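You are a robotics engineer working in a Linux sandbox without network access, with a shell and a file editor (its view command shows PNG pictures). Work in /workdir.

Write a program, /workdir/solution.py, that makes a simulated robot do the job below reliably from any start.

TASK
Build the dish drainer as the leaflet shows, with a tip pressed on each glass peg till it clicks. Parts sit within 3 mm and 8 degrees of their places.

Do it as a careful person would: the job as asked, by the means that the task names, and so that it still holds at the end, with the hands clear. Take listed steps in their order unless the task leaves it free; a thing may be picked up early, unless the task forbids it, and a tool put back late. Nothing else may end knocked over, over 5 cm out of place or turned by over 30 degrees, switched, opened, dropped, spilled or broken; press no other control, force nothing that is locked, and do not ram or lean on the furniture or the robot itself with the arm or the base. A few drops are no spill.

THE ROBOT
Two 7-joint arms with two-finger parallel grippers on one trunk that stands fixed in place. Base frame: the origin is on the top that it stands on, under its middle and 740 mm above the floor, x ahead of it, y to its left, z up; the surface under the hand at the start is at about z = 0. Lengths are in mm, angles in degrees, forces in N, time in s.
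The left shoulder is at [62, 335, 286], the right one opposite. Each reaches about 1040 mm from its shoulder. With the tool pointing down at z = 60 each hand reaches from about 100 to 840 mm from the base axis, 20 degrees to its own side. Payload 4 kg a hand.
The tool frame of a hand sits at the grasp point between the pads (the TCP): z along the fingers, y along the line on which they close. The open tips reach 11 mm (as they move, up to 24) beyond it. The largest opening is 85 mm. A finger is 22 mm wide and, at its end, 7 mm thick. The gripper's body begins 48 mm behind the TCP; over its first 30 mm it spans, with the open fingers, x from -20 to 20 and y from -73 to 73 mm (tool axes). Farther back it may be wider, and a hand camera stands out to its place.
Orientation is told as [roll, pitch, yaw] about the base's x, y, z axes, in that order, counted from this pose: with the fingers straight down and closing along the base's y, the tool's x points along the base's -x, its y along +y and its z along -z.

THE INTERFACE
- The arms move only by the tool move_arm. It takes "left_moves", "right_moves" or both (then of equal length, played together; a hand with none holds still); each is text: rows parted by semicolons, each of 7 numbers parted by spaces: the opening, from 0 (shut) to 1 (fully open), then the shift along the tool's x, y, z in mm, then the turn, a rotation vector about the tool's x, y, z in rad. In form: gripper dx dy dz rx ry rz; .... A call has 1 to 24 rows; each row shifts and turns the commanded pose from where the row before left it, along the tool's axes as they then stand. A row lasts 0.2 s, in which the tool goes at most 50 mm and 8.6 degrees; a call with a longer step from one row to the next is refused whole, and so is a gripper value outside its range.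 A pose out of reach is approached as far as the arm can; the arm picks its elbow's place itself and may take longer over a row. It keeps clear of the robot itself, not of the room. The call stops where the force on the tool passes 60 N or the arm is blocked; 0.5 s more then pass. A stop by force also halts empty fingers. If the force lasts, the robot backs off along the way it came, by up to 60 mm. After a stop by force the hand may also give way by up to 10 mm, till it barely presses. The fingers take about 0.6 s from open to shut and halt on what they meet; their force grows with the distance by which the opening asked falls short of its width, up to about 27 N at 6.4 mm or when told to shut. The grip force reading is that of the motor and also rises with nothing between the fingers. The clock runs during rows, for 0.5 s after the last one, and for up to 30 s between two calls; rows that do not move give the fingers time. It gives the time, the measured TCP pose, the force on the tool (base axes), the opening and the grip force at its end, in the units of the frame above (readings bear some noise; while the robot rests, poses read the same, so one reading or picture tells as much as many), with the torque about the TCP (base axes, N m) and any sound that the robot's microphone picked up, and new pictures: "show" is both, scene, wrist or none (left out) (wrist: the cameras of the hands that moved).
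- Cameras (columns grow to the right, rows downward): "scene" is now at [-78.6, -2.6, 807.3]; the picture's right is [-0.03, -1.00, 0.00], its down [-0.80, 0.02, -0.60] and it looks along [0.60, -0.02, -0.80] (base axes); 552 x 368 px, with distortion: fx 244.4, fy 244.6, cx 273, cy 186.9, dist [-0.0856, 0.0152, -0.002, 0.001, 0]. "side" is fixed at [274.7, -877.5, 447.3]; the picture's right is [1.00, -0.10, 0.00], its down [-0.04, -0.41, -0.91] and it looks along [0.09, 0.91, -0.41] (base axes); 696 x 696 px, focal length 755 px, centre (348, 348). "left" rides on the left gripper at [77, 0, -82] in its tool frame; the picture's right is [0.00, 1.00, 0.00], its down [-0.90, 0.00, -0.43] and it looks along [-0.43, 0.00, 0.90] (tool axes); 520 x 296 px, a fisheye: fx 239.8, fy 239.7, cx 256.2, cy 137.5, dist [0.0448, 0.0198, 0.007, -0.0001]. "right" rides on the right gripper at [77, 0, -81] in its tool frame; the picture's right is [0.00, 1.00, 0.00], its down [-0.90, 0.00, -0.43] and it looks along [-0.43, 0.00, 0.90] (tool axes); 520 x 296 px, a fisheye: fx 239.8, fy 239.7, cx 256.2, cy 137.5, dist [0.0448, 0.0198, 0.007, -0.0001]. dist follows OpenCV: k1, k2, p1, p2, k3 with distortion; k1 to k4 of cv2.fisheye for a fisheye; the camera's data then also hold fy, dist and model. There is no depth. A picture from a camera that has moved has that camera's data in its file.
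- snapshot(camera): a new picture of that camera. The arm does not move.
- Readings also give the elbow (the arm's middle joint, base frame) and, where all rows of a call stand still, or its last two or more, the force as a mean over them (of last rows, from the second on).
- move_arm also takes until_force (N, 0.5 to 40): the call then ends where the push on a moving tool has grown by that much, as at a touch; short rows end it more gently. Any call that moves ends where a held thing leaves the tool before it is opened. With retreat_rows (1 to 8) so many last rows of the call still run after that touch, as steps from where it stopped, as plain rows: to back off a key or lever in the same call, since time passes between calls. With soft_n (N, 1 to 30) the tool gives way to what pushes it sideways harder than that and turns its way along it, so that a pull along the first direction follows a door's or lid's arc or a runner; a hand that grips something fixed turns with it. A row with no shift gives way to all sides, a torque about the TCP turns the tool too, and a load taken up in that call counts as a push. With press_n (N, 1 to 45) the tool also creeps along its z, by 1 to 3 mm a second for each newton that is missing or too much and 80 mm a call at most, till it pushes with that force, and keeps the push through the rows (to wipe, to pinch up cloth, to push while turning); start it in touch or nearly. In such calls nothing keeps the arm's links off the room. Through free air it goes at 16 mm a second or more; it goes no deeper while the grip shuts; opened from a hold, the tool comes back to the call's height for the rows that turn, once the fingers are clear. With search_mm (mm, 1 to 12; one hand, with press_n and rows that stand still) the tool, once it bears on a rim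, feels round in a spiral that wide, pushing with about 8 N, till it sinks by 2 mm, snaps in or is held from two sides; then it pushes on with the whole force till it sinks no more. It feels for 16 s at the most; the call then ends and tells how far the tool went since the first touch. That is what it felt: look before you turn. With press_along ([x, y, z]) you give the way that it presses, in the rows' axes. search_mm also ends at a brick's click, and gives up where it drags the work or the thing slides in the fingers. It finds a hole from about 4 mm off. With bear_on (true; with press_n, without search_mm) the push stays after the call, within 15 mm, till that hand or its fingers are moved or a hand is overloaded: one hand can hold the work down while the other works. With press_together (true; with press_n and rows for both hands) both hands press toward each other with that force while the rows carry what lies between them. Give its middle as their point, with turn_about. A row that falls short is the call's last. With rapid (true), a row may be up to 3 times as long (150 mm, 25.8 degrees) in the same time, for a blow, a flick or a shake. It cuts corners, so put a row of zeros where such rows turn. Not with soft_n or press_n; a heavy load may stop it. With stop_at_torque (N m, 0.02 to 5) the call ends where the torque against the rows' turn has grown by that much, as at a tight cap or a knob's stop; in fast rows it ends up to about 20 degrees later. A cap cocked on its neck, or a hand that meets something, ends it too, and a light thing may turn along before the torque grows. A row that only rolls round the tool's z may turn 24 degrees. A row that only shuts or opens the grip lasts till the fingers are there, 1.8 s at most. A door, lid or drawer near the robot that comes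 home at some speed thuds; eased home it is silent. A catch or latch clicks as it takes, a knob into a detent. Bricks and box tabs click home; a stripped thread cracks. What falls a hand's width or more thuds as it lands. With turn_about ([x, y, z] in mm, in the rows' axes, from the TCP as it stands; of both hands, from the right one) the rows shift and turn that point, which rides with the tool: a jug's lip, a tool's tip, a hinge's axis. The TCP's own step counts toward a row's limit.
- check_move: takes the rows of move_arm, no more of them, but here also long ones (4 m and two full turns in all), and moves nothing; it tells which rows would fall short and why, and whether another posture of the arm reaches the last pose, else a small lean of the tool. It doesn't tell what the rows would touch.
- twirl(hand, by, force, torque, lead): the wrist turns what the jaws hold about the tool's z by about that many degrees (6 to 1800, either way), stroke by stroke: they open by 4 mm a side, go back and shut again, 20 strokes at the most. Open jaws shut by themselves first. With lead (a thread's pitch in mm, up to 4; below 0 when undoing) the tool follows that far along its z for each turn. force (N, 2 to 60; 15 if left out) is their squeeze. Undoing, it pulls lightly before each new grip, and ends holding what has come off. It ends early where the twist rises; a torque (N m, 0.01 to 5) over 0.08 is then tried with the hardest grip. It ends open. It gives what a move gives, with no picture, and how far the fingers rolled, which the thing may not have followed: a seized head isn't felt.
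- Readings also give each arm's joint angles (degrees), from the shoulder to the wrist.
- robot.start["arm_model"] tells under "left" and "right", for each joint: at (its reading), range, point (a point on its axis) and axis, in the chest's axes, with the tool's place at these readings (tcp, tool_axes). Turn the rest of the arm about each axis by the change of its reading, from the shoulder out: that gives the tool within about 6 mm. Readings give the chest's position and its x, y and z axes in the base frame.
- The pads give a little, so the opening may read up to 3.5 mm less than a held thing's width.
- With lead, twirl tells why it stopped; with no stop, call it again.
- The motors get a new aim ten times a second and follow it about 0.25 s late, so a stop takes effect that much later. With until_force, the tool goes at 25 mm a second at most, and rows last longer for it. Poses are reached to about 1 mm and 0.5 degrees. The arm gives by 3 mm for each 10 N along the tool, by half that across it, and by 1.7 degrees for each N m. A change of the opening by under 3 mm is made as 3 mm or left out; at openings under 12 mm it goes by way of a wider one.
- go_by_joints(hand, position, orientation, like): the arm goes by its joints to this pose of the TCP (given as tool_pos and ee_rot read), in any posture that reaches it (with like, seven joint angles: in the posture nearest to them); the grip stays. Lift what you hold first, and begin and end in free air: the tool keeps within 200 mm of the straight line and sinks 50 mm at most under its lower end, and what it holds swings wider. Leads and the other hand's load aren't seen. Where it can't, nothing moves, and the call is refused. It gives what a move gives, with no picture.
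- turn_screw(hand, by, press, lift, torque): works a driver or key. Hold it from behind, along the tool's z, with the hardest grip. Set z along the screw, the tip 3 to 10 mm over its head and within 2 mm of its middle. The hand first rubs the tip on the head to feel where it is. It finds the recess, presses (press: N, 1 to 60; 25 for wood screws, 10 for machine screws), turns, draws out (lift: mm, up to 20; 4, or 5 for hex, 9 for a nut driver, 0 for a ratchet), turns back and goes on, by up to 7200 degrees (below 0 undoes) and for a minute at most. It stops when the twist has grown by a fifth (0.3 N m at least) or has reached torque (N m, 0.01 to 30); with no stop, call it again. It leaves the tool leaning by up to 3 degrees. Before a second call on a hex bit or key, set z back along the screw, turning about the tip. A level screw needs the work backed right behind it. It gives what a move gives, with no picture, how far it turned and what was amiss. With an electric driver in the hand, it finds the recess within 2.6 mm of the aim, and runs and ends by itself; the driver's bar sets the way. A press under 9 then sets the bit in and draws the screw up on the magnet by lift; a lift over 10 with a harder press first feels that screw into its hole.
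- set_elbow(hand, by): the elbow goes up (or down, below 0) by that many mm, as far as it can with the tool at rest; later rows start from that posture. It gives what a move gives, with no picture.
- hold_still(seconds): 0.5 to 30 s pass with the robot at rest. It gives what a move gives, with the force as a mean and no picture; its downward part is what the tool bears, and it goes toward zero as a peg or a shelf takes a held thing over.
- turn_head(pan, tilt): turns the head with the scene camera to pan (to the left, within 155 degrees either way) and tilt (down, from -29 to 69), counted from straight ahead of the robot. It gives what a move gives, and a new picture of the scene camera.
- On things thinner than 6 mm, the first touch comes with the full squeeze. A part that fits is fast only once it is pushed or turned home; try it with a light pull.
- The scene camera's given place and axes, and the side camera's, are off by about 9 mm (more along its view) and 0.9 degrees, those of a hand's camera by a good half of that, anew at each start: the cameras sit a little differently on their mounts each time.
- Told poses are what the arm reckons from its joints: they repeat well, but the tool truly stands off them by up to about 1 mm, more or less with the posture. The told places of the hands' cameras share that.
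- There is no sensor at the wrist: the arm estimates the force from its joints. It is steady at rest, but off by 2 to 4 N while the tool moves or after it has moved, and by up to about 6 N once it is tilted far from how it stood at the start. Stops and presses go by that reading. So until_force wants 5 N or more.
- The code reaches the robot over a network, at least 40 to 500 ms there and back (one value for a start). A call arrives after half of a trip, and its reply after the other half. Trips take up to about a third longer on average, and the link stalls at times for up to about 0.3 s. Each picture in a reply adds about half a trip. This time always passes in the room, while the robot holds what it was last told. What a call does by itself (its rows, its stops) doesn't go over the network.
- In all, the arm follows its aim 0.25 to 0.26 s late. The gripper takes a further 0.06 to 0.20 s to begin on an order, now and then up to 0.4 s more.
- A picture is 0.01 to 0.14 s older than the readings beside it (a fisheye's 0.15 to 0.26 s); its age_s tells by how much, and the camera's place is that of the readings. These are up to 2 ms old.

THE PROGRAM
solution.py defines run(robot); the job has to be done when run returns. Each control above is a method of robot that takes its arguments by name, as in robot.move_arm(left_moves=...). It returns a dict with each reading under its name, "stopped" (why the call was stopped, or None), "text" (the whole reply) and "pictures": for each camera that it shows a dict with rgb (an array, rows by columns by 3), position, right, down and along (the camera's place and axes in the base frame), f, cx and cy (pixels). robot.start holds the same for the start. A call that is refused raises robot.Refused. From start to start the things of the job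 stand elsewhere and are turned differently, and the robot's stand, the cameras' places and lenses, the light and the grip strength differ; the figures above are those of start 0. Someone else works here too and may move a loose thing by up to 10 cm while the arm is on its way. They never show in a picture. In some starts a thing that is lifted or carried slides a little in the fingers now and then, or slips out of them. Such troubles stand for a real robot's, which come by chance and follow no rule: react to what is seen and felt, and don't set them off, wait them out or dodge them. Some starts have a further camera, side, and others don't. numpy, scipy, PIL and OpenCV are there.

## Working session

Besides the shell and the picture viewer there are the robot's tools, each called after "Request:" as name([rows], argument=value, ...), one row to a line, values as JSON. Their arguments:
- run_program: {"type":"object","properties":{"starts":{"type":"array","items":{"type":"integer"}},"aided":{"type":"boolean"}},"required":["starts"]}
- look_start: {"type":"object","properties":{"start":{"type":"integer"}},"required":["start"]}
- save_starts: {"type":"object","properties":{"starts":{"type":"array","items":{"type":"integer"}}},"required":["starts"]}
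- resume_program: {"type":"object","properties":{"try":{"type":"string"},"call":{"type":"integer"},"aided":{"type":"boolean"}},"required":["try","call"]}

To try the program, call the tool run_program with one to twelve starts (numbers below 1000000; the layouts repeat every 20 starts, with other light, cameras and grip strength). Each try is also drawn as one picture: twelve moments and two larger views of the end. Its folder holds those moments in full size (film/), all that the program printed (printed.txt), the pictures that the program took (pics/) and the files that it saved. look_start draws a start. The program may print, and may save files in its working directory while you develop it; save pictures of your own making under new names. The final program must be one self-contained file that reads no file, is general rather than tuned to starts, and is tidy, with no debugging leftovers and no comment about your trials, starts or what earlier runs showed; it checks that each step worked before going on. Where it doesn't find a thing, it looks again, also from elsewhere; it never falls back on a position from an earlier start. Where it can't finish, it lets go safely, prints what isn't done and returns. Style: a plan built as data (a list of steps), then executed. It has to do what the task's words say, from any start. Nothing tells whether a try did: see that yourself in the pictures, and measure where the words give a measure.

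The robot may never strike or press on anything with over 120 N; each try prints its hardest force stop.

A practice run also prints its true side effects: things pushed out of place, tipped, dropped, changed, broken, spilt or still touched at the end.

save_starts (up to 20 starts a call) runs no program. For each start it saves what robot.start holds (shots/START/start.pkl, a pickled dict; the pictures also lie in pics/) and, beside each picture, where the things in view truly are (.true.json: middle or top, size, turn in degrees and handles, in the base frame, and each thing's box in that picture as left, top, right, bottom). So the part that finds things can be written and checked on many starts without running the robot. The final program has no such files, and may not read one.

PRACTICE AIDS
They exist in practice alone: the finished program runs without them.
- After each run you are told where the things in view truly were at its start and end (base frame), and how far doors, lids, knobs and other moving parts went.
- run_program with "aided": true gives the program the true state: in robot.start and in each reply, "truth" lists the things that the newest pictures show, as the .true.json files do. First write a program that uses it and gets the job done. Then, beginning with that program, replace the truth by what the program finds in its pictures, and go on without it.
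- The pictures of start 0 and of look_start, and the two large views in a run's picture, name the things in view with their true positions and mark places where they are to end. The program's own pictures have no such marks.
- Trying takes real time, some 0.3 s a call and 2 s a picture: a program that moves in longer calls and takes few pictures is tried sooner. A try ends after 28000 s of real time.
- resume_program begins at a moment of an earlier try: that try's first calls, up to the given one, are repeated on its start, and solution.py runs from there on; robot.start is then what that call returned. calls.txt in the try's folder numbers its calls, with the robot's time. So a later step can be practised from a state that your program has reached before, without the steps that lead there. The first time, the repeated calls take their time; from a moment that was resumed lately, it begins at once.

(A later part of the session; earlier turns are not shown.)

```bash
cd /workdir && ls && wc -l src/* && cat mk.sh && cat src/a_geometry.py src/b_models.py
```

```text
ba.py
crop.py
dev.py
exp
m1.pkl
m1.py
m2.py
m3.py
m4.py
meas.py
mk.sh
mont.py
orth.py
pg.py
pics
runs
shots
show.py
solution.py
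src
start0
t1.py
t2.py
t3.py
t4.py
t5.py
t6.py
t7.py
top.log
tr.py
v
  211 src/a_geometry.py
  105 src/b_models.py
   74 src/b_parts.py
  188 src/c_vision.py
  209 src/d_arm.py
  324 src/e_scene.py
  164 src/f_paths.py
  120 src/g_looking.py
   44 src/z_dev.py
 1439 total
#!/bin/bash
# mk.sh [extra files]: builds solution.py with the development hooks
cd /workdir; for f in src/[a-y]_*.py; do cat $f; echo; echo; done > solution.py; cat src/z_dev.py "$@" >> solution.py; python3 -c "
import time;t=time.time();exec(compile(open('solution.py').read(),'s','exec'));print('ok',round(time.time()-t,2),[(k.name,len(k.grasps),len(k.hull),len(k.skin)) for k in KINDS])"
import itertools
from collections import namedtuple

import cv2
import numpy as np
from scipy.optimize import linprog
from scipy.spatial.transform import Rotation

# ---------------------------------------------------------------- poses (4 x 4, mm)

X, Y, Z = np.eye(3)


def unit(v):
    v = np.asarray(v, float)
    return v / (np.linalg.norm(v, axis=-1, keepdims=True) + 1e-12)


def pose(at=(0, 0, 0), axes=np.eye(3)):
    T = np.eye(4)
    T[:3, :3], T[:3, 3] = axes, at
    return T


def shift(x=0.0, y=0.0, z=0.0):
    return pose((x, y, z))


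def turn(axis, degrees):
    return pose(axes=cv2.Rodrigues(np.asarray(axis, float) * np.radians(degrees))[0])


def inverse(T):
    return pose(-T[:3, :3].T @ T[:3, 3], T[:3, :3].T)


def carry(T, points):
    return np.asarray(points, float) @ T[:3, :3].T + T[:3, 3]


def twist_of(T):
    """A pose as six numbers: its shift and its rotation vector."""
    return np.r_[T[:3, 3], Rotation.from_matrix(T[:3, :3]).as_rotvec()]


def from_twist(v):
    return pose(v[:3], cv2.Rodrigues(np.array(v[3:], float))[0])


def gap_between(A, B):
    """Distance in mm and angle in degrees between two poses."""
    v = twist_of(inverse(A) @ B)
    return np.linalg.norm(v[:3]), np.degrees(np.linalg.norm(v[3:]))


def axes_along(z, x=X):
    """Axes with this z, and with x as near to the given one as it can be."""
    z = unit(z)
    y = np.cross(z, x)
    y = unit(y if np.linalg.norm(y) > 1e-6 else np.cross(z, Y))
    return np.column_stack([np.cross(y, z), y, z])


# ---------------------------------------------------------------- solid models

BOX, ROD, BALL, DISC = range(4)
Solid = namedtuple("Solid", "kind centre axes half colour")


def box(xs, ys, zs, colour):
    span = np.array([xs, ys, zs], float)
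    return Solid(BOX, span.mean(1), np.eye(3), abs(span[:, 1] - span[:, 0]) / 2, colour)


def rod(start, end, radius, colour):
    start, end = np.array(start, float), np.array(end, float)
    half = (radius, radius, np.linalg.norm(end - start) / 2)
    return Solid(ROD, (start + end) / 2, axes_along(end - start), half, colour)


def post(x, y, zs, radius, colour):
    return rod((x, y, zs[0]), (x, y, zs[1]), radius, colour)


def ball(centre, half, colour):
    return Solid(BALL, centre, np.eye(3), half, colour)


def mouth(centre, normal, radius, colour):
    """The dark opening of a hole, as a disc just over its face."""
    return Solid(DISC, np.add(centre, 0.03 * unit(normal)), axes_along(normal), (radius, radius, 0.01), colour)


def fence(x, y, half_x, half_y, wall, zs, colour):
    """Four walls round a rectangle, given by its outer size."""
    return ([box((x - half_x, x + half_x), (y + s * (half_y - wall), y + s * half_y), zs, colour) for s in (-1, 1)]
            + [box((x + s * (half_x - wall), x + s * half_x), (y - half_y + wall, y + half_y - wall), zs, colour)
               for s in (-1, 1)])


class Model:
    """A set of convex solids that can be moved, joined, looked at and measured against."""

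    def __init__(self, kind, centre, axes, half, colour):
        self.kind, self.centre, self.axes, self.half, self.colour = kind, centre, axes, half, colour

    @classmethod
    def of(cls, solids):
        return cls(*(np.array(column) for column in zip(*solids)))

    @classmethod
    def joined(cls, models):
        return cls(*(np.concatenate(column) for column in zip(*(m.columns() for m in models))))

    def columns(self):
        return self.kind, self.centre, self.axes, self.half, self.colour

    def only(self, chosen):
        return Model(*(column[chosen] for column in self.columns()))

    def at(self, T):
        return Model(self.kind, carry(T, self.centre), T[:3, :3] @ self.axes, self.half, self.colour)

    def cast(self, eye, rays):
        """For each ray from the eye: distance to the first solid, its index (or -1) and its normal there."""
        to = self.centre - eye
        along = rays @ to.T
        reach = (self.half ** 2).sum(1)
        i, j = np.nonzero(((to ** 2).sum(1) - along ** 2 < reach) & (along > -np.sqrt(reach)))
        o = (np.einsum("nab,na->nb", self.axes, -to) / self.half)[j]
        d = np.einsum("nab,na->nb", self.axes[j], rays[i]) / self.half[j] + 1e-12
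        kind = self.kind[j][:, None]
        curved = (kind == BALL) | ((kind != BOX) & (np.arange(3) < 2))
        near = np.where(curved, -np.inf, (-np.sign(d) - o) / d)
        far = np.where(curved, np.inf, (np.sign(d) - o) / d)
        a, b, c = (d * d * curved).sum(1) + 1e-18, (o * d * curved).sum(1), (o * o * curved).sum(1) - 1
        root = np.sqrt(np.maximum(b * b - a * c, 0))
        enter = np.maximum(near.max(1), (-b - root) / a)
        hit = np.nonzero((enter < np.minimum(far.min(1), (-b + root) / a)) & (enter > 0))[0]
        hit = hit[np.argsort(-enter[hit])]
        spot = o[hit] + d[hit] * enter[hit, None]
        flat = near[hit] >= enter[hit, None]
        facing = np.where(flat.any(1, keepdims=True), flat, curved[hit]) * spot / self.half[j[hit]]
        distance, index, normal = np.full(len(rays), np.inf), np.full(len(rays), -1), np.zeros((len(rays), 3))
        distance[i[hit]], index[i[hit]] = enter[hit], j[hit]
        normal[i[hit]] = unit(np.einsum("nab,nb->na", self.axes[j[hit]], facing))
        return distance, index, normal

    def outline(self, eye, spacing):
        """Points and tangents along the solids' edges and, as the eye sees them, their silhouettes."""
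        points, tangents = [], []
        for kind, centre, axes, half in zip(self.kind, self.centre, self.axes, self.half):
            step = spacing * np.linalg.norm(centre - eye)
            seen_from = axes.T @ (eye - centre) / half
            curves = []

            def line(middle, k):
                n = max(1, int(2 * half[k] / step))
                curves.append((middle + np.outer((np.arange(n) + 0.5) * 2 / n - 1, np.eye(3)[k]),
                               np.tile(np.eye(3)[k], (n, 1))))

            def ring(middle, u, v):
                n = 4 * max(3, int(1.6 * half[0] / step))
                angle = (np.arange(n)[:, None] + 0.5) * 2 * np.pi / n
                curves.append((middle + np.cos(angle) * u + np.sin(angle) * v, np.cos(angle) * v - np.sin(angle) * u))

            if kind == BOX:
                for k, s, t in itertools.product(range(3), (-1, 1), (-1, 1)):
                    if s * seen_from[(k + 1) % 3] > 1 or t * seen_from[(k + 2) % 3] > 1:
                        line(np.roll([0.0, s, t], k), k)
            elif kind == BALL:
                far = max(np.linalg.norm(seen_from), 1.01)
                u, v, w = axes_along(seen_from).T
                ring(w / far, *(np.sqrt(1 - 1 / far ** 2) * np.array([u, v])))
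            else:
                ring(Z, X, Y)
                far = np.linalg.norm(seen_from[:2])
                if kind == ROD:
                    ring(-Z, X, Y)
                    for s in (-1, 1) if far > 1 else ():
                        angle = np.arctan2(seen_from[1], seen_from[0]) + s * np.arccos(1 / far)
                        line(np.array([np.cos(angle), np.sin(angle), 0]), 2)
            for p, t in curves:
                points.append(centre + (p * half) @ axes.T)
                tangents.append((t * half) @ axes.T)
        return np.vstack(points), unit(np.vstack(tangents))

    def clearance(self, points):
        """Distance of each point from the nearest solid, below zero inside."""
        q = abs(np.einsum("nab,pna->pnb", self.axes, points[:, None] - self.centre))
        round_ = self.kind != BOX
        q[:, round_, 0] = np.hypot(q[:, round_, 0], q[:, round_, 1])
        q[:, round_, 1] = -1e3
        q -= self.half
        return (np.linalg.norm(np.maximum(q, 0), axis=2) + np.minimum(q.max(2), 0)).min(1)


def ball_gap(balls, solids):
    """The least room between balls (x, y, z, radius) and a model."""
    low, high = balls[:, :3].min(0), balls[:, :3].max(0)
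    size = np.einsum("nab,nb->na", abs(solids.axes), solids.half) + 110
    near = solids.only(((solids.centre + size > low) & (solids.centre - size < high)).all(1))
    return (near.clearance(balls[:, :3]) - balls[:, 3]).min() if len(near.kind) else 60.0


def balls_at(T, balls):
    return np.column_stack([carry(T, balls[:, :3]), balls[:, 3]])


def as_solids(balls):
    return Model.of([ball(b[:3], (b[3],) * 3, UNKNOWN) for b in balls if b[3] > 8])
# ---------------------------------------------------------------- the kit, the room and the hands

CREAM, MAT, SLATE, WOOD = (222, 220, 208), (116, 119, 131), (72, 72, 78), (196, 160, 110)
TEAL, DEEP_TEAL, BAMBOO, STEEL = (42, 138, 134), (22, 78, 78), (205, 155, 80), (150, 145, 140)
HOLE, SHADE, BLACK, RED = (45, 38, 30), (95, 94, 86), (32, 31, 30), (170, 50, 45)
UNKNOWN = (np.nan,) * 3

# The kit's frame lies on the table under the tray's middle, x toward the leaflet.
MAT_TOP, TRAY_FLOOR, SOCKET_TOP, PIN_TOP, FENCE_TOP = 11.0, 21.0, 42.0, 35.0, 34.4
BOARD_X, BOARD_Y, TRAY_X, TRAY_Y = (-172, 116), (-416, 416), 108, 156
SOCKETS = [(78, 64 * k) for k in (2, 1, 0, -1, -2)]
RAIL_XS, RAIL_Y, PIN_SPAN = (20, -80), 42, 96
POT_XY = (-30, -112)
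HOOP_HOLES = [31 * (k - 2.5) for k in range(6)]
PEG_STANDS = [(77.5, -200 - 47 * k) for k in range(5)]
HOOP_STANDS = [(29.5, 212 + 34 * k) for k in range(6)]
DIVIDER_STAND = (-27.5, -345)

TRAY = Model.of(
    [box((-TRAY_X, TRAY_X), (-TRAY_Y, TRAY_Y), (MAT_TOP, TRAY_FLOOR), CREAM)]
    + fence(0, 0, TRAY_X, TRAY_Y, 3.7, (TRAY_FLOOR, 28.3), CREAM)
    + fence(*POT_XY, 48.85, 31.85, 3.2, (TRAY_FLOOR, FENCE_TOP), CREAM)
    + [post(x, y, (TRAY_FLOOR, SOCKET_TOP), 10.7, CREAM) for x, y in SOCKETS]
    + [mouth((x, y, SOCKET_TOP), Z, 6.1, SHADE) for x, y in SOCKETS]
    + [post(x, RAIL_Y + s * PIN_SPAN, (TRAY_FLOOR, PIN_TOP), 3.7, CREAM) for x in RAIL_XS for s in (-1, 1)])
BOARD = Model.of(
    [box(BOARD_X, BOARD_Y, (0, MAT_TOP - 1), WOOD),
     box(np.add(BOARD_X, (0.7, -0.7)), np.add(BOARD_Y, (0.7, -0.7)), (MAT_TOP - 1, MAT_TOP), MAT)]
    + [post(x, y, (MAT_TOP, 29), 12.6, SLATE) for x, y in PEG_STANDS]
    + [box((x - 9, x + 9), (194, 402), (MAT_TOP, 31), SLATE) for x in (-20.5, 79.5)]
    + [box(DIVIDER_STAND[0] + s * np.array([2.4, 12]), DIVIDER_STAND[1] + np.array([-25.6, 25.6]), (MAT_TOP, 31), SLATE)
       for s in (-1, 1)])
KIT = Model.joined([TRAY, BOARD])
TABLE_X, TABLE_Y = (-430, 360), (-720, 720)
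TABLE = Model.of([box(TABLE_X, TABLE_Y, (-40, 0), WOOD)])
ROOM = Model.joined([
    Model.of([box((365, 600), (-1500, 1500), (-40, 1500), UNKNOWN),
              box((-1500, 600), (725, 900), (-40, 1500), UNKNOWN),
              box((-50, 600), (-1500, -740), (-40, 700), UNKNOWN),
              box((325, 400), (-218, 218), (0, 245), UNKNOWN), box((200, 330), (-218, 218), (0, 55), UNKNOWN)]),
    Model.of([box((0, 318), (-218, 218), (-12, 0), UNKNOWN)]).at(shift(149) @ turn(Y, -54))])
TRUNK = Model.of([post(0, 0, (0, 85), 50, UNKNOWN), box((-90, 72), (-28, 28), (60, 114), UNKNOWN),
                  rod((0, 0, 100), (-130, 0, 700), 25, UNKNOWN), ball((-110, 0, 790), (70, 70, 70), UNKNOWN)])

FULL_OPENING = 85.0


def finger_end(opening):
    """How far the fingers reach beyond the TCP at this opening."""
    return 24.0 - 57.15 + np.sqrt(57.15 ** 2 - (opening / 2 - 5.3) ** 2)


def finger_model(opening):
    """The two pads as the hand's camera sees them."""
    end, y = finger_end(opening), opening / 2
    return Model.of([box((-10.8, 8.7), (s * y, s * (y + 7.6)), (end - 37, end), BLACK) for s in (-1, 1)])


def hand_mask(opening):
    """What else of the hand hides things from a camera."""
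    end, y = finger_end(opening), opening / 2
    return Model.of([box((-21, 21), (-62, 62), (-140, -52), UNKNOWN)]
                    + [box((-8, 8), (s * (y + 7), s * (y + 16)), (end - 45, end - 7), UNKNOWN) for s in (-1, 1)]
                    + [box((-21, 21), (s * max(y - 6, 4), s * (y + 42)), (-60, end - 39), UNKNOWN) for s in (-1, 1)])


def hand_balls(opening):
    """The hand as rows of x, y, z, radius in the tool's frame: the fingers, and the rest."""
    end, y = finger_end(opening), opening / 2
    finger = ([(x, y + 3.6, end - z, 3.6) for x in (-7.4, 0, 7.4) for z in (3.6, 10, 18, 26, 34)]
              + [(x, y + out, end, 0) for x in (-11, 11) for out in (0, 7.2)]
              + [(0, y + 7, end - 11, 5), (0, y + 8, end - 19, 6), (0, y + 9, end - 28, 6.5)])
    link = ([(x, y + 13, end - 47, 11) for x in (-7, 7)]
            + [(0, y + 22, end - 52, 12), (0, 21 + 0.6 * y, -58, 19), (0, 36 + 0.5 * y, -62, 16),
               (0, 49 + 0.12 * y, -66 - 0.5 * y, 14), (0, 30, -92, 20)])
    body = ([(0, 0, -68, 20), (0, 0, -105, 40), (0, 0, -140, 41), (0, 0, -180, 42), (0, 0, -220, 44), (0, 0, -260, 46),
             (88, 0, -94, 21), (60, 0, -108, 12), (-48, 0, -100, 19), (-48, 0, -124, 19)]
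            + [(56, side, -164, 24) for side in (-28, 0, 28)])
    mirror = (1, -1, 1, 1)
    return np.vstack([finger, np.multiply(finger, mirror)]), np.vstack([link, np.multiply(link, mirror), body])


# ---------------------------------------------------------------- the parts, each upright with its foot at z = 0

def hoop_solids():
    solids = [rod((-31.5, 0, 92), (31.5, 0, 92), 6, TEAL)]
    for s in (-1, 1):
        bends = [(50 * s, 0, 0), (50 * s, 0, 80), (46.5 * s, 0, 88.5), (38 * s, 0, 92), (31.5 * s, 0, 92)]
        solids += [rod(a, b, 2.3, STEEL) for a, b in zip(bends, bends[1:])]
    return solids


PEG_MODEL = Model.of([post(0, 0, (0, 88.4), 5.85, BAMBOO), post(0, 0, (88.4, 97.6), 3.9, BAMBOO)])
TIP_MODEL = Model.of([post(0, 0, (0, 15), 8.4, TEAL), ball((0, 0, 15), (8.39, 8.39, 5.3), TEAL),
                      mouth((0, 0, 0), -Z, 4.2, (8, 25, 25))])
RAIL_MODEL = Model.of([box((-12.1, 12.1), (-106, 106), (0, 22), BAMBOO)]
                      + [mouth((0, y, 22), Z, 2.45, HOLE) for y in HOOP_HOLES]
                      + [mouth((0, s * PIN_SPAN, z), n, 3.9, HOLE) for s in (-1, 1) for z, n in ((22, Z), (0, -Z))])
HOOP_MODEL = Model.of(hoop_solids())
POT_MODEL = Model.of(fence(0, 0, 44.7, 27.7, 2.5, (0, 78), TEAL)
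                     + [box((-42.2, 42.2), (-25.2, 25.2), zs, colour) for zs, colour in (((0, 1), TEAL), ((1, 2.5), DEEP_TEAL))]
                     + [box((s * 2.65, s * 4.75), (t * 25.2, t * 21.1), (2.5, 76), TEAL)
                        for s in (-1, 1) for t in (-1, 1)])
DIVIDER_MODEL = Model.of([box((-5.85, 5.85), (-17.6, 17.6), (76, 94), CREAM),
                          box((-1.85, 1.85), (-24.2, 24.2), (0, 76), CREAM)])
```

```bash
cd /workdir && cat src/b_parts.py src/c_vision.py
```

```text
# ---------------------------------------------------------------- how each part can lie and be held

# T: the tool in the part's frame; play: degrees by which the part may stand askew about the tool's x.
Grasp = namedtuple("Grasp", "T width opening cost play")
STEEP = (0, 15, -15, 30, -30, 45, -45)
SLANTED = (45, -45, 55, -55)
OVERTURNED = (135, -135)


def pinches(point, closing, width, spare, pasts, tilts=STEEP, sides=(0,), approach=-Z, cost=0.0, play=0.4):
    """Grasps with this point between the pads, the fingers' ends so far past it and their middle beside it."""
    grasps = []
    for tilt, past, side in itertools.product(tilts, pasts, sides):
        z = carry(turn(closing, tilt), approach)
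        T = pose(point, np.column_stack([np.cross(closing, z), closing, z])) @ shift(side, 0, past - finger_end(width))
        price = cost + 0.02 * min(abs(tilt), 60) + 0.02 * abs(side) + 0.5 * (1 - (past + 1) / (max(pasts) + 1))
        grasps.append(Grasp(T, width, min(width + spare, FULL_OPENING), price, play))
    return grasps


def thinned(points, cell):
    return points[np.unique(np.round(points / cell), axis=0, return_index=True)[1]]


class Kind:
    """A sort of part. Its rests are the ways it can lie, the handiest first; it may be set down in the first few."""

    def __init__(self, name, count, model, colour, turns, rests, handy, grasps):
        self.name, self.count, self.model, self.colour = name, count, model, colour
        self.symmetries = [turn(Z, 360 * k / turns) for k in range(turns)]
        self.round = turns > 2
        self.hull = thinned(np.vstack([model.outline(1e4 * eye, 5e-4)[0] for eye in (*np.eye(3), *-np.eye(3))]), 1.5)
        self.middle = (self.hull.min(0) + self.hull.max(0)) / 2
        self.size = np.linalg.norm(np.ptp(self.hull, axis=0))
        self.skin = np.pad(thinned(self.hull, 14), ((0, 0), (0, 1)), constant_values=3)
        self.rests = [rest @ shift(*-self.middle) for rest in rests]
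        self.handy = self.rests[:handy]
        self.grasps = [grasp for grasp in sorted(grasps, key=lambda grasp: grasp.cost)
                       if ball_gap(balls_at(grasp.T, hand_balls(grasp.width)[1]), model) > 0]

    def nearest(self, T, like):
        """Of the poses that look the same as this one, the nearest to another."""
        if self.round:
            return pose(T[:3, 3], axes_along(T[:3, 2], like[:3, 0]))
        return min((T @ symmetry for symmetry in self.symmetries), key=lambda S: gap_between(S, like)[1])


UPRIGHT, UPSIDE_DOWN = np.eye(4), turn(Y, 180)

PEG = Kind("glass peg", 5, PEG_MODEL, BAMBOO, 12, [UPRIGHT, turn(Y, 90)], 2,
           pinches((0, 0, 70), Y, 11.7, 16, (28, 20, 12), tilts=(0, 15, -15, 30, -30))
           + pinches((0, 0, 65), Y, 11.7, 16, (3,), tilts=SLANTED, sides=(-8, 8)))
TIP = Kind("peg tip", 5, TIP_MODEL, TEAL, 12, [UPRIGHT, turn(Y, 90), UPSIDE_DOWN], 2,
           pinches((0, 0, 8), Y, 16.8, 14, (5.5, 3, 1), tilts=(0, 15, -15, 30, -30))
           + pinches((0, 0, 8), Y, 16.8, 14, (4.5, 2.5), tilts=SLANTED, sides=(-6.5, 6.5))
           + pinches((0, 0, 7), Y, 16.8, 14, (4,), tilts=OVERTURNED, sides=(0, -4, 4))
           + pinches((0, 0, 8), Y, 16.8, 6, (4.5,), tilts=(0,), cost=0.8)
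           + pinches((0, 0, 8), Y, 16.8, 6, (4.5,), tilts=SLANTED, sides=(-6.5, 6.5), cost=0.8))
RAIL = Kind("bamboo rail", 2, RAIL_MODEL, BAMBOO, 2, [UPRIGHT, turn(X, 90), turn(Y, 90), UPSIDE_DOWN], 2,
            [grasp for y in (-15, 15, 45, -45, 75, -75)
             for grasp in pinches((0, y, 12), X, 24.2, 10, (7, 3, 0), cost=0.01 * abs(y + 15))]
            + [grasp for closing, approach, width in ((X, Z, 24.2), (Z, X, 22), (-Z, X, 22)) for y in (-55, 55)
               for grasp in pinches((0, y, 11), closing, width, 14, (2,), SLANTED, approach=approach, cost=1)])
HOOP = Kind("plate hoop", 6, HOOP_MODEL, TEAL, 2, [UPRIGHT, turn(X, 90)], 0,
            pinches((0, 0, 92), Y, 12, 8, (8, 5), tilts=(0, 15, -15, 30, -30), play=2.5)
            + [grasp for x in (-50, 50) for grasp in
               pinches((x, 0, 68), X, 4.6, 14, (2,), tilts=SLANTED, sides=(-8.5, 8.5), cost=1)])
POT = Kind("cutlery pot", 1, POT_MODEL, TEAL, 2, [UPRIGHT, turn(X, 90), turn(Y, 90), UPSIDE_DOWN], 3,
           pinches((0, 0, 64), Y, 55.4, 16, (12, 5), tilts=STEEP + OVERTURNED)
           + [grasp for s in (-1, 1) for grasp in pinches((s * 43.45, 0, 70), X, 2.5, 16, (8, 4), cost=1.2)])
DIVIDER = Kind("pot divider", 1, DIVIDER_MODEL, CREAM, 2, [UPRIGHT, turn(Y, 90)], 0,
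               pinches((0, 0, 86), X, 11.7, 14, (7, 4), tilts=(0, 15, -15, 30, -30))
               + pinches((0, 0, 86), Y, 35.2, 12, (3,), tilts=STEEP + SLANTED, sides=(0, -8, 8), cost=1))
KINDS = [PEG, TIP, RAIL, HOOP, POT, DIVIDER]
# ---------------------------------------------------------------- pictures and model fitting


class Frame:
    """A pose that is being estimated, with what was expected of it (spreads in mm and degrees, own axes)."""

    def __init__(self, T, mm=1.0, degrees=1.0):
        self.T, self.expected = T.copy(), T.copy()
        self.spread = np.r_[np.ones(3) * mm, np.radians(np.ones(3) * degrees)]


def chained(frames):
    T = np.eye(4)
    for frame in frames:
        T = T @ frame.T
    return T


Body = namedtuple("Body", "model chain")


class View:
    """A picture with its lens. The chain leads from the base to the camera; robot: the bodies of it in view."""

    def __init__(self, picture, chain, robot):
        self.chain, self.robot = chain, robot
        self.rgb = np.ascontiguousarray(picture["rgb"])
        self.smooth = cv2.GaussianBlur(self.rgb.astype(np.float32), (0, 0), 0.6)
        self.focal = np.array([picture["f"], picture.get("fy", picture["f"])])
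        self.middle = np.array([picture["cx"], picture["cy"]])
        self.dist = np.array(picture.get("dist", np.zeros(5)), float)
        self.fisheye = picture.get("model") == "fisheye"
        self.size = np.array(self.rgb.shape[1::-1])

    @property
    def T(self):
        return chained(self.chain)

    def bent(self, xy):
        """The lens's distortion of ideal picture coordinates."""
        r2, k = (xy ** 2).sum(-1, keepdims=True), self.dist
        if self.fisheye:
            return xy * (1 + r2 * (k[0] + r2 * (k[1] + r2 * (k[2] + r2 * k[3]))))
        r2 = np.minimum(r2, 3.0)
        return (xy * (1 + r2 * (k[0] + r2 * (k[1] + r2 * k[4])))
                + 2 * xy * (xy * k[[3, 2]]).sum(-1, keepdims=True) + r2 * k[[3, 2]])

    def pixels(self, points):
        p = carry(inverse(self.T), points)
        if self.fisheye:
            off = np.linalg.norm(p[..., :2], axis=-1, keepdims=True) + 1e-9
            xy = p[..., :2] / off * np.arctan2(off, p[..., 2:])
        else:
            xy = p[..., :2] / np.maximum(p[..., 2:], 1e-3)
        return self.bent(xy) * self.focal + self.middle

    def rays(self, pixels):
        target = (np.asarray(pixels, float) - self.middle) / self.focal
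        xy = target.copy()
        for _ in range(12):
            xy += 0.8 * (target - self.bent(xy))
        if self.fisheye:
            angle = np.linalg.norm(xy, axis=-1, keepdims=True) + 1e-9
            local = np.concatenate([xy * np.sin(angle) / angle, np.cos(angle)], -1)
        else:
            local = unit(np.concatenate([xy, np.ones_like(xy[..., :1])], -1))
        return local @ self.T[:3, :3].T

    def on_level(self, pixels, z):
        """Where the rays through these pixels meet a level plane."""
        rays, eye = self.rays(pixels), self.T[:3, 3]
        return eye + rays * (z - eye[2]) / np.minimum(rays[..., 2:], -1e-3)

    def inside(self, pixels, margin=3):
        return ((pixels >= margin) & (pixels <= self.size - 1 - margin)).all(-1)

    def colours(self, pixels):
        flat = pixels.reshape(-1, 2).astype(np.float32)
        flat = np.pad(flat, ((0, 256 - len(flat) % 256), (0, 0))).reshape(-1, 256, 2)
        found = cv2.remap(self.smooth, flat, None, cv2.INTER_CUBIC, borderMode=cv2.BORDER_REPLICATE)
        return found.reshape(-1, 3)[:pixels.size // 2].reshape(*pixels.shape[:-1], 3)


def placed(bodies):
    return Model.joined([body.model.at(chained(body.chain)) for body in bodies])


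def expected_colours(scene, eye, rays):
    _, index, normal = scene.cast(eye, rays)
    colour = np.where(index[:, None] < 0, np.nan, scene.colour[index])
    return colour * (0.68 + 0.32 * normal[:, 2:].clip(0, 1))


class Edges:
    """The edges that a body should show in a view, each with the change of colour across it."""

    def __init__(self, view, body, scene, spacing=3.0):
        self.view, self.body = view, body
        T, eye = chained(body.chain), view.T[:3, 3]
        points, tangents = body.model.at(T).outline(eye, spacing / view.focal[0])
        pixels = view.pixels(points)
        keep = view.inside(pixels)
        points, tangents, pixels = points[keep], tangents[keep], pixels[keep]
        keep = scene.cast(eye, unit(points - eye))[0] > np.linalg.norm(points - eye, axis=1) - 0.5
        points, tangents, pixels = points[keep], tangents[keep], pixels[keep]
        normals = unit(view.pixels(points + 0.1 * tangents) - pixels)[:, ::-1] * (1, -1)
        sides = view.rays(np.vstack([pixels + d * normals for d in (-1.8, -0.4, 0.4, 1.8)]))
        colours = expected_colours(scene, eye, sides).reshape(4, -1, 3)
        step, wide_step = colours[2] - colours[1], colours[3] - colours[0]
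        keep = (np.linalg.norm(step, axis=1) > 28) & ((unit(step) * wide_step).sum(1) > 22)
        self.local = carry(inverse(T), points[keep])
        self.normals, self.change = normals[keep], unit(step[keep])
        self.found, self.weight = pixels[keep], np.zeros(keep.sum())

    def points(self):
        return carry(chained(self.body.chain), self.local)

    def search(self, reach):
        """Finds each edge in the picture, within so many pixels of its expected place."""
        pixels = self.view.pixels(self.points())
        offsets = np.arange(-reach - 1, reach + 1.01, 0.5)
        profile = self.view.colours(pixels[:, None] + offsets[:, None] * self.normals[:, None])
        slope = profile[:, 2:] - profile[:, :-2]
        fitting = np.einsum("nkc,nc->nk", slope, self.change)
        fitting *= fitting > 0.45 * np.linalg.norm(slope, axis=2)
        before, middle, after = fitting[:, :-2], fitting[:, 1:-1], fitting[:, 2:]
        offsets = offsets[2:-2]
        peaks = middle * ((middle >= before) & (middle > after))
        k = (np.sqrt(peaks) * np.exp(-0.5 * (offsets / reach) ** 2)).argmax(1)
        row = np.arange(len(k))
        bend = before[row, k] - 2 * middle[row, k] + after[row, k] - 1e-6
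        fine = (0.25 * (before[row, k] - after[row, k]) / bend).clip(-0.25, 0.25)
        self.found = pixels + (offsets[k] + fine)[:, None] * self.normals
        self.weight = ((peaks[row, k] - 2.5) / 12).clip(0, 1)

    def errors(self):
        return ((self.view.pixels(self.points()) - self.found) * self.normals).sum(1)

    def slopes(self, free):
        """How each error changes with each free frame's six numbers."""
        points = self.points()
        moved = self.view.pixels(points[:, None] + 0.01 * np.eye(3)) - self.view.pixels(points)[:, None]
        by_point = np.einsum("nkp,np->nk", moved, self.normals) / 0.01
        result = np.zeros((len(points), len(free), 6))
        for chain, sign in ((self.body.chain, 1), (self.view.chain, -1)):
            for depth, frame in enumerate(chain):
                if frame in free:
                    T = chained(chain[:depth + 1])
                    result[:, free.index(frame)] += sign * np.hstack(
                        [by_point @ T[:3, :3], np.cross(points - T[:3, 3], by_point) @ T[:3, :3]])
        return result.reshape(len(points), 6 * len(free))

    def confirmed(self, within=1.0):
        return (self.weight > 0.15) & (abs(self.errors()) < within)


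Sight = namedtuple("Sight", "view bodies others")
EDGE_NOISE = 0.7


def fit(sights, free, reaches=(6, 3, 2), spacing=3.0):
    """Moves the free frames till the bodies' edges lie on those in the pictures. Returns the edges."""
    precision = np.concatenate([1 / frame.spread ** 2 for frame in free])
    for reach in reaches:
        groups = []
        for sight in sights:
            scene = placed(sight.bodies + sight.others)
            groups += [Edges(sight.view, body, scene, spacing) for body in sight.bodies]
        for edges in groups:
            edges.search(reach)
        slopes = np.vstack([edges.slopes(free) for edges in groups])
        errors = np.concatenate([edges.errors() for edges in groups])
        weight = np.concatenate([edges.weight for edges in groups]) / EDGE_NOISE ** 2
        strayed = np.concatenate([twist_of(inverse(frame.expected) @ frame.T) for frame in free])
        step = np.zeros(len(precision))
        for scale in np.geomspace(reach / 2, max(0.45, reach / 6), 6):
            trust = weight / (1 + ((errors + slopes @ step) / scale) ** 2)
            step = -np.linalg.solve(slopes.T @ (slopes * trust[:, None]) + np.diag(precision),
                                    slopes.T @ (trust * errors) + precision * strayed)
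        for frame, twist in zip(free, step.reshape(-1, 6)):
            frame.T = frame.T @ from_twist(twist)
    return groups


def agreement(groups, within=1.0):
    """The share of the expected edges that the pictures confirm."""
    confirmed = np.concatenate([edges.confirmed(within) for edges in groups])
    return confirmed.sum() / max(len(confirmed), 12)
```

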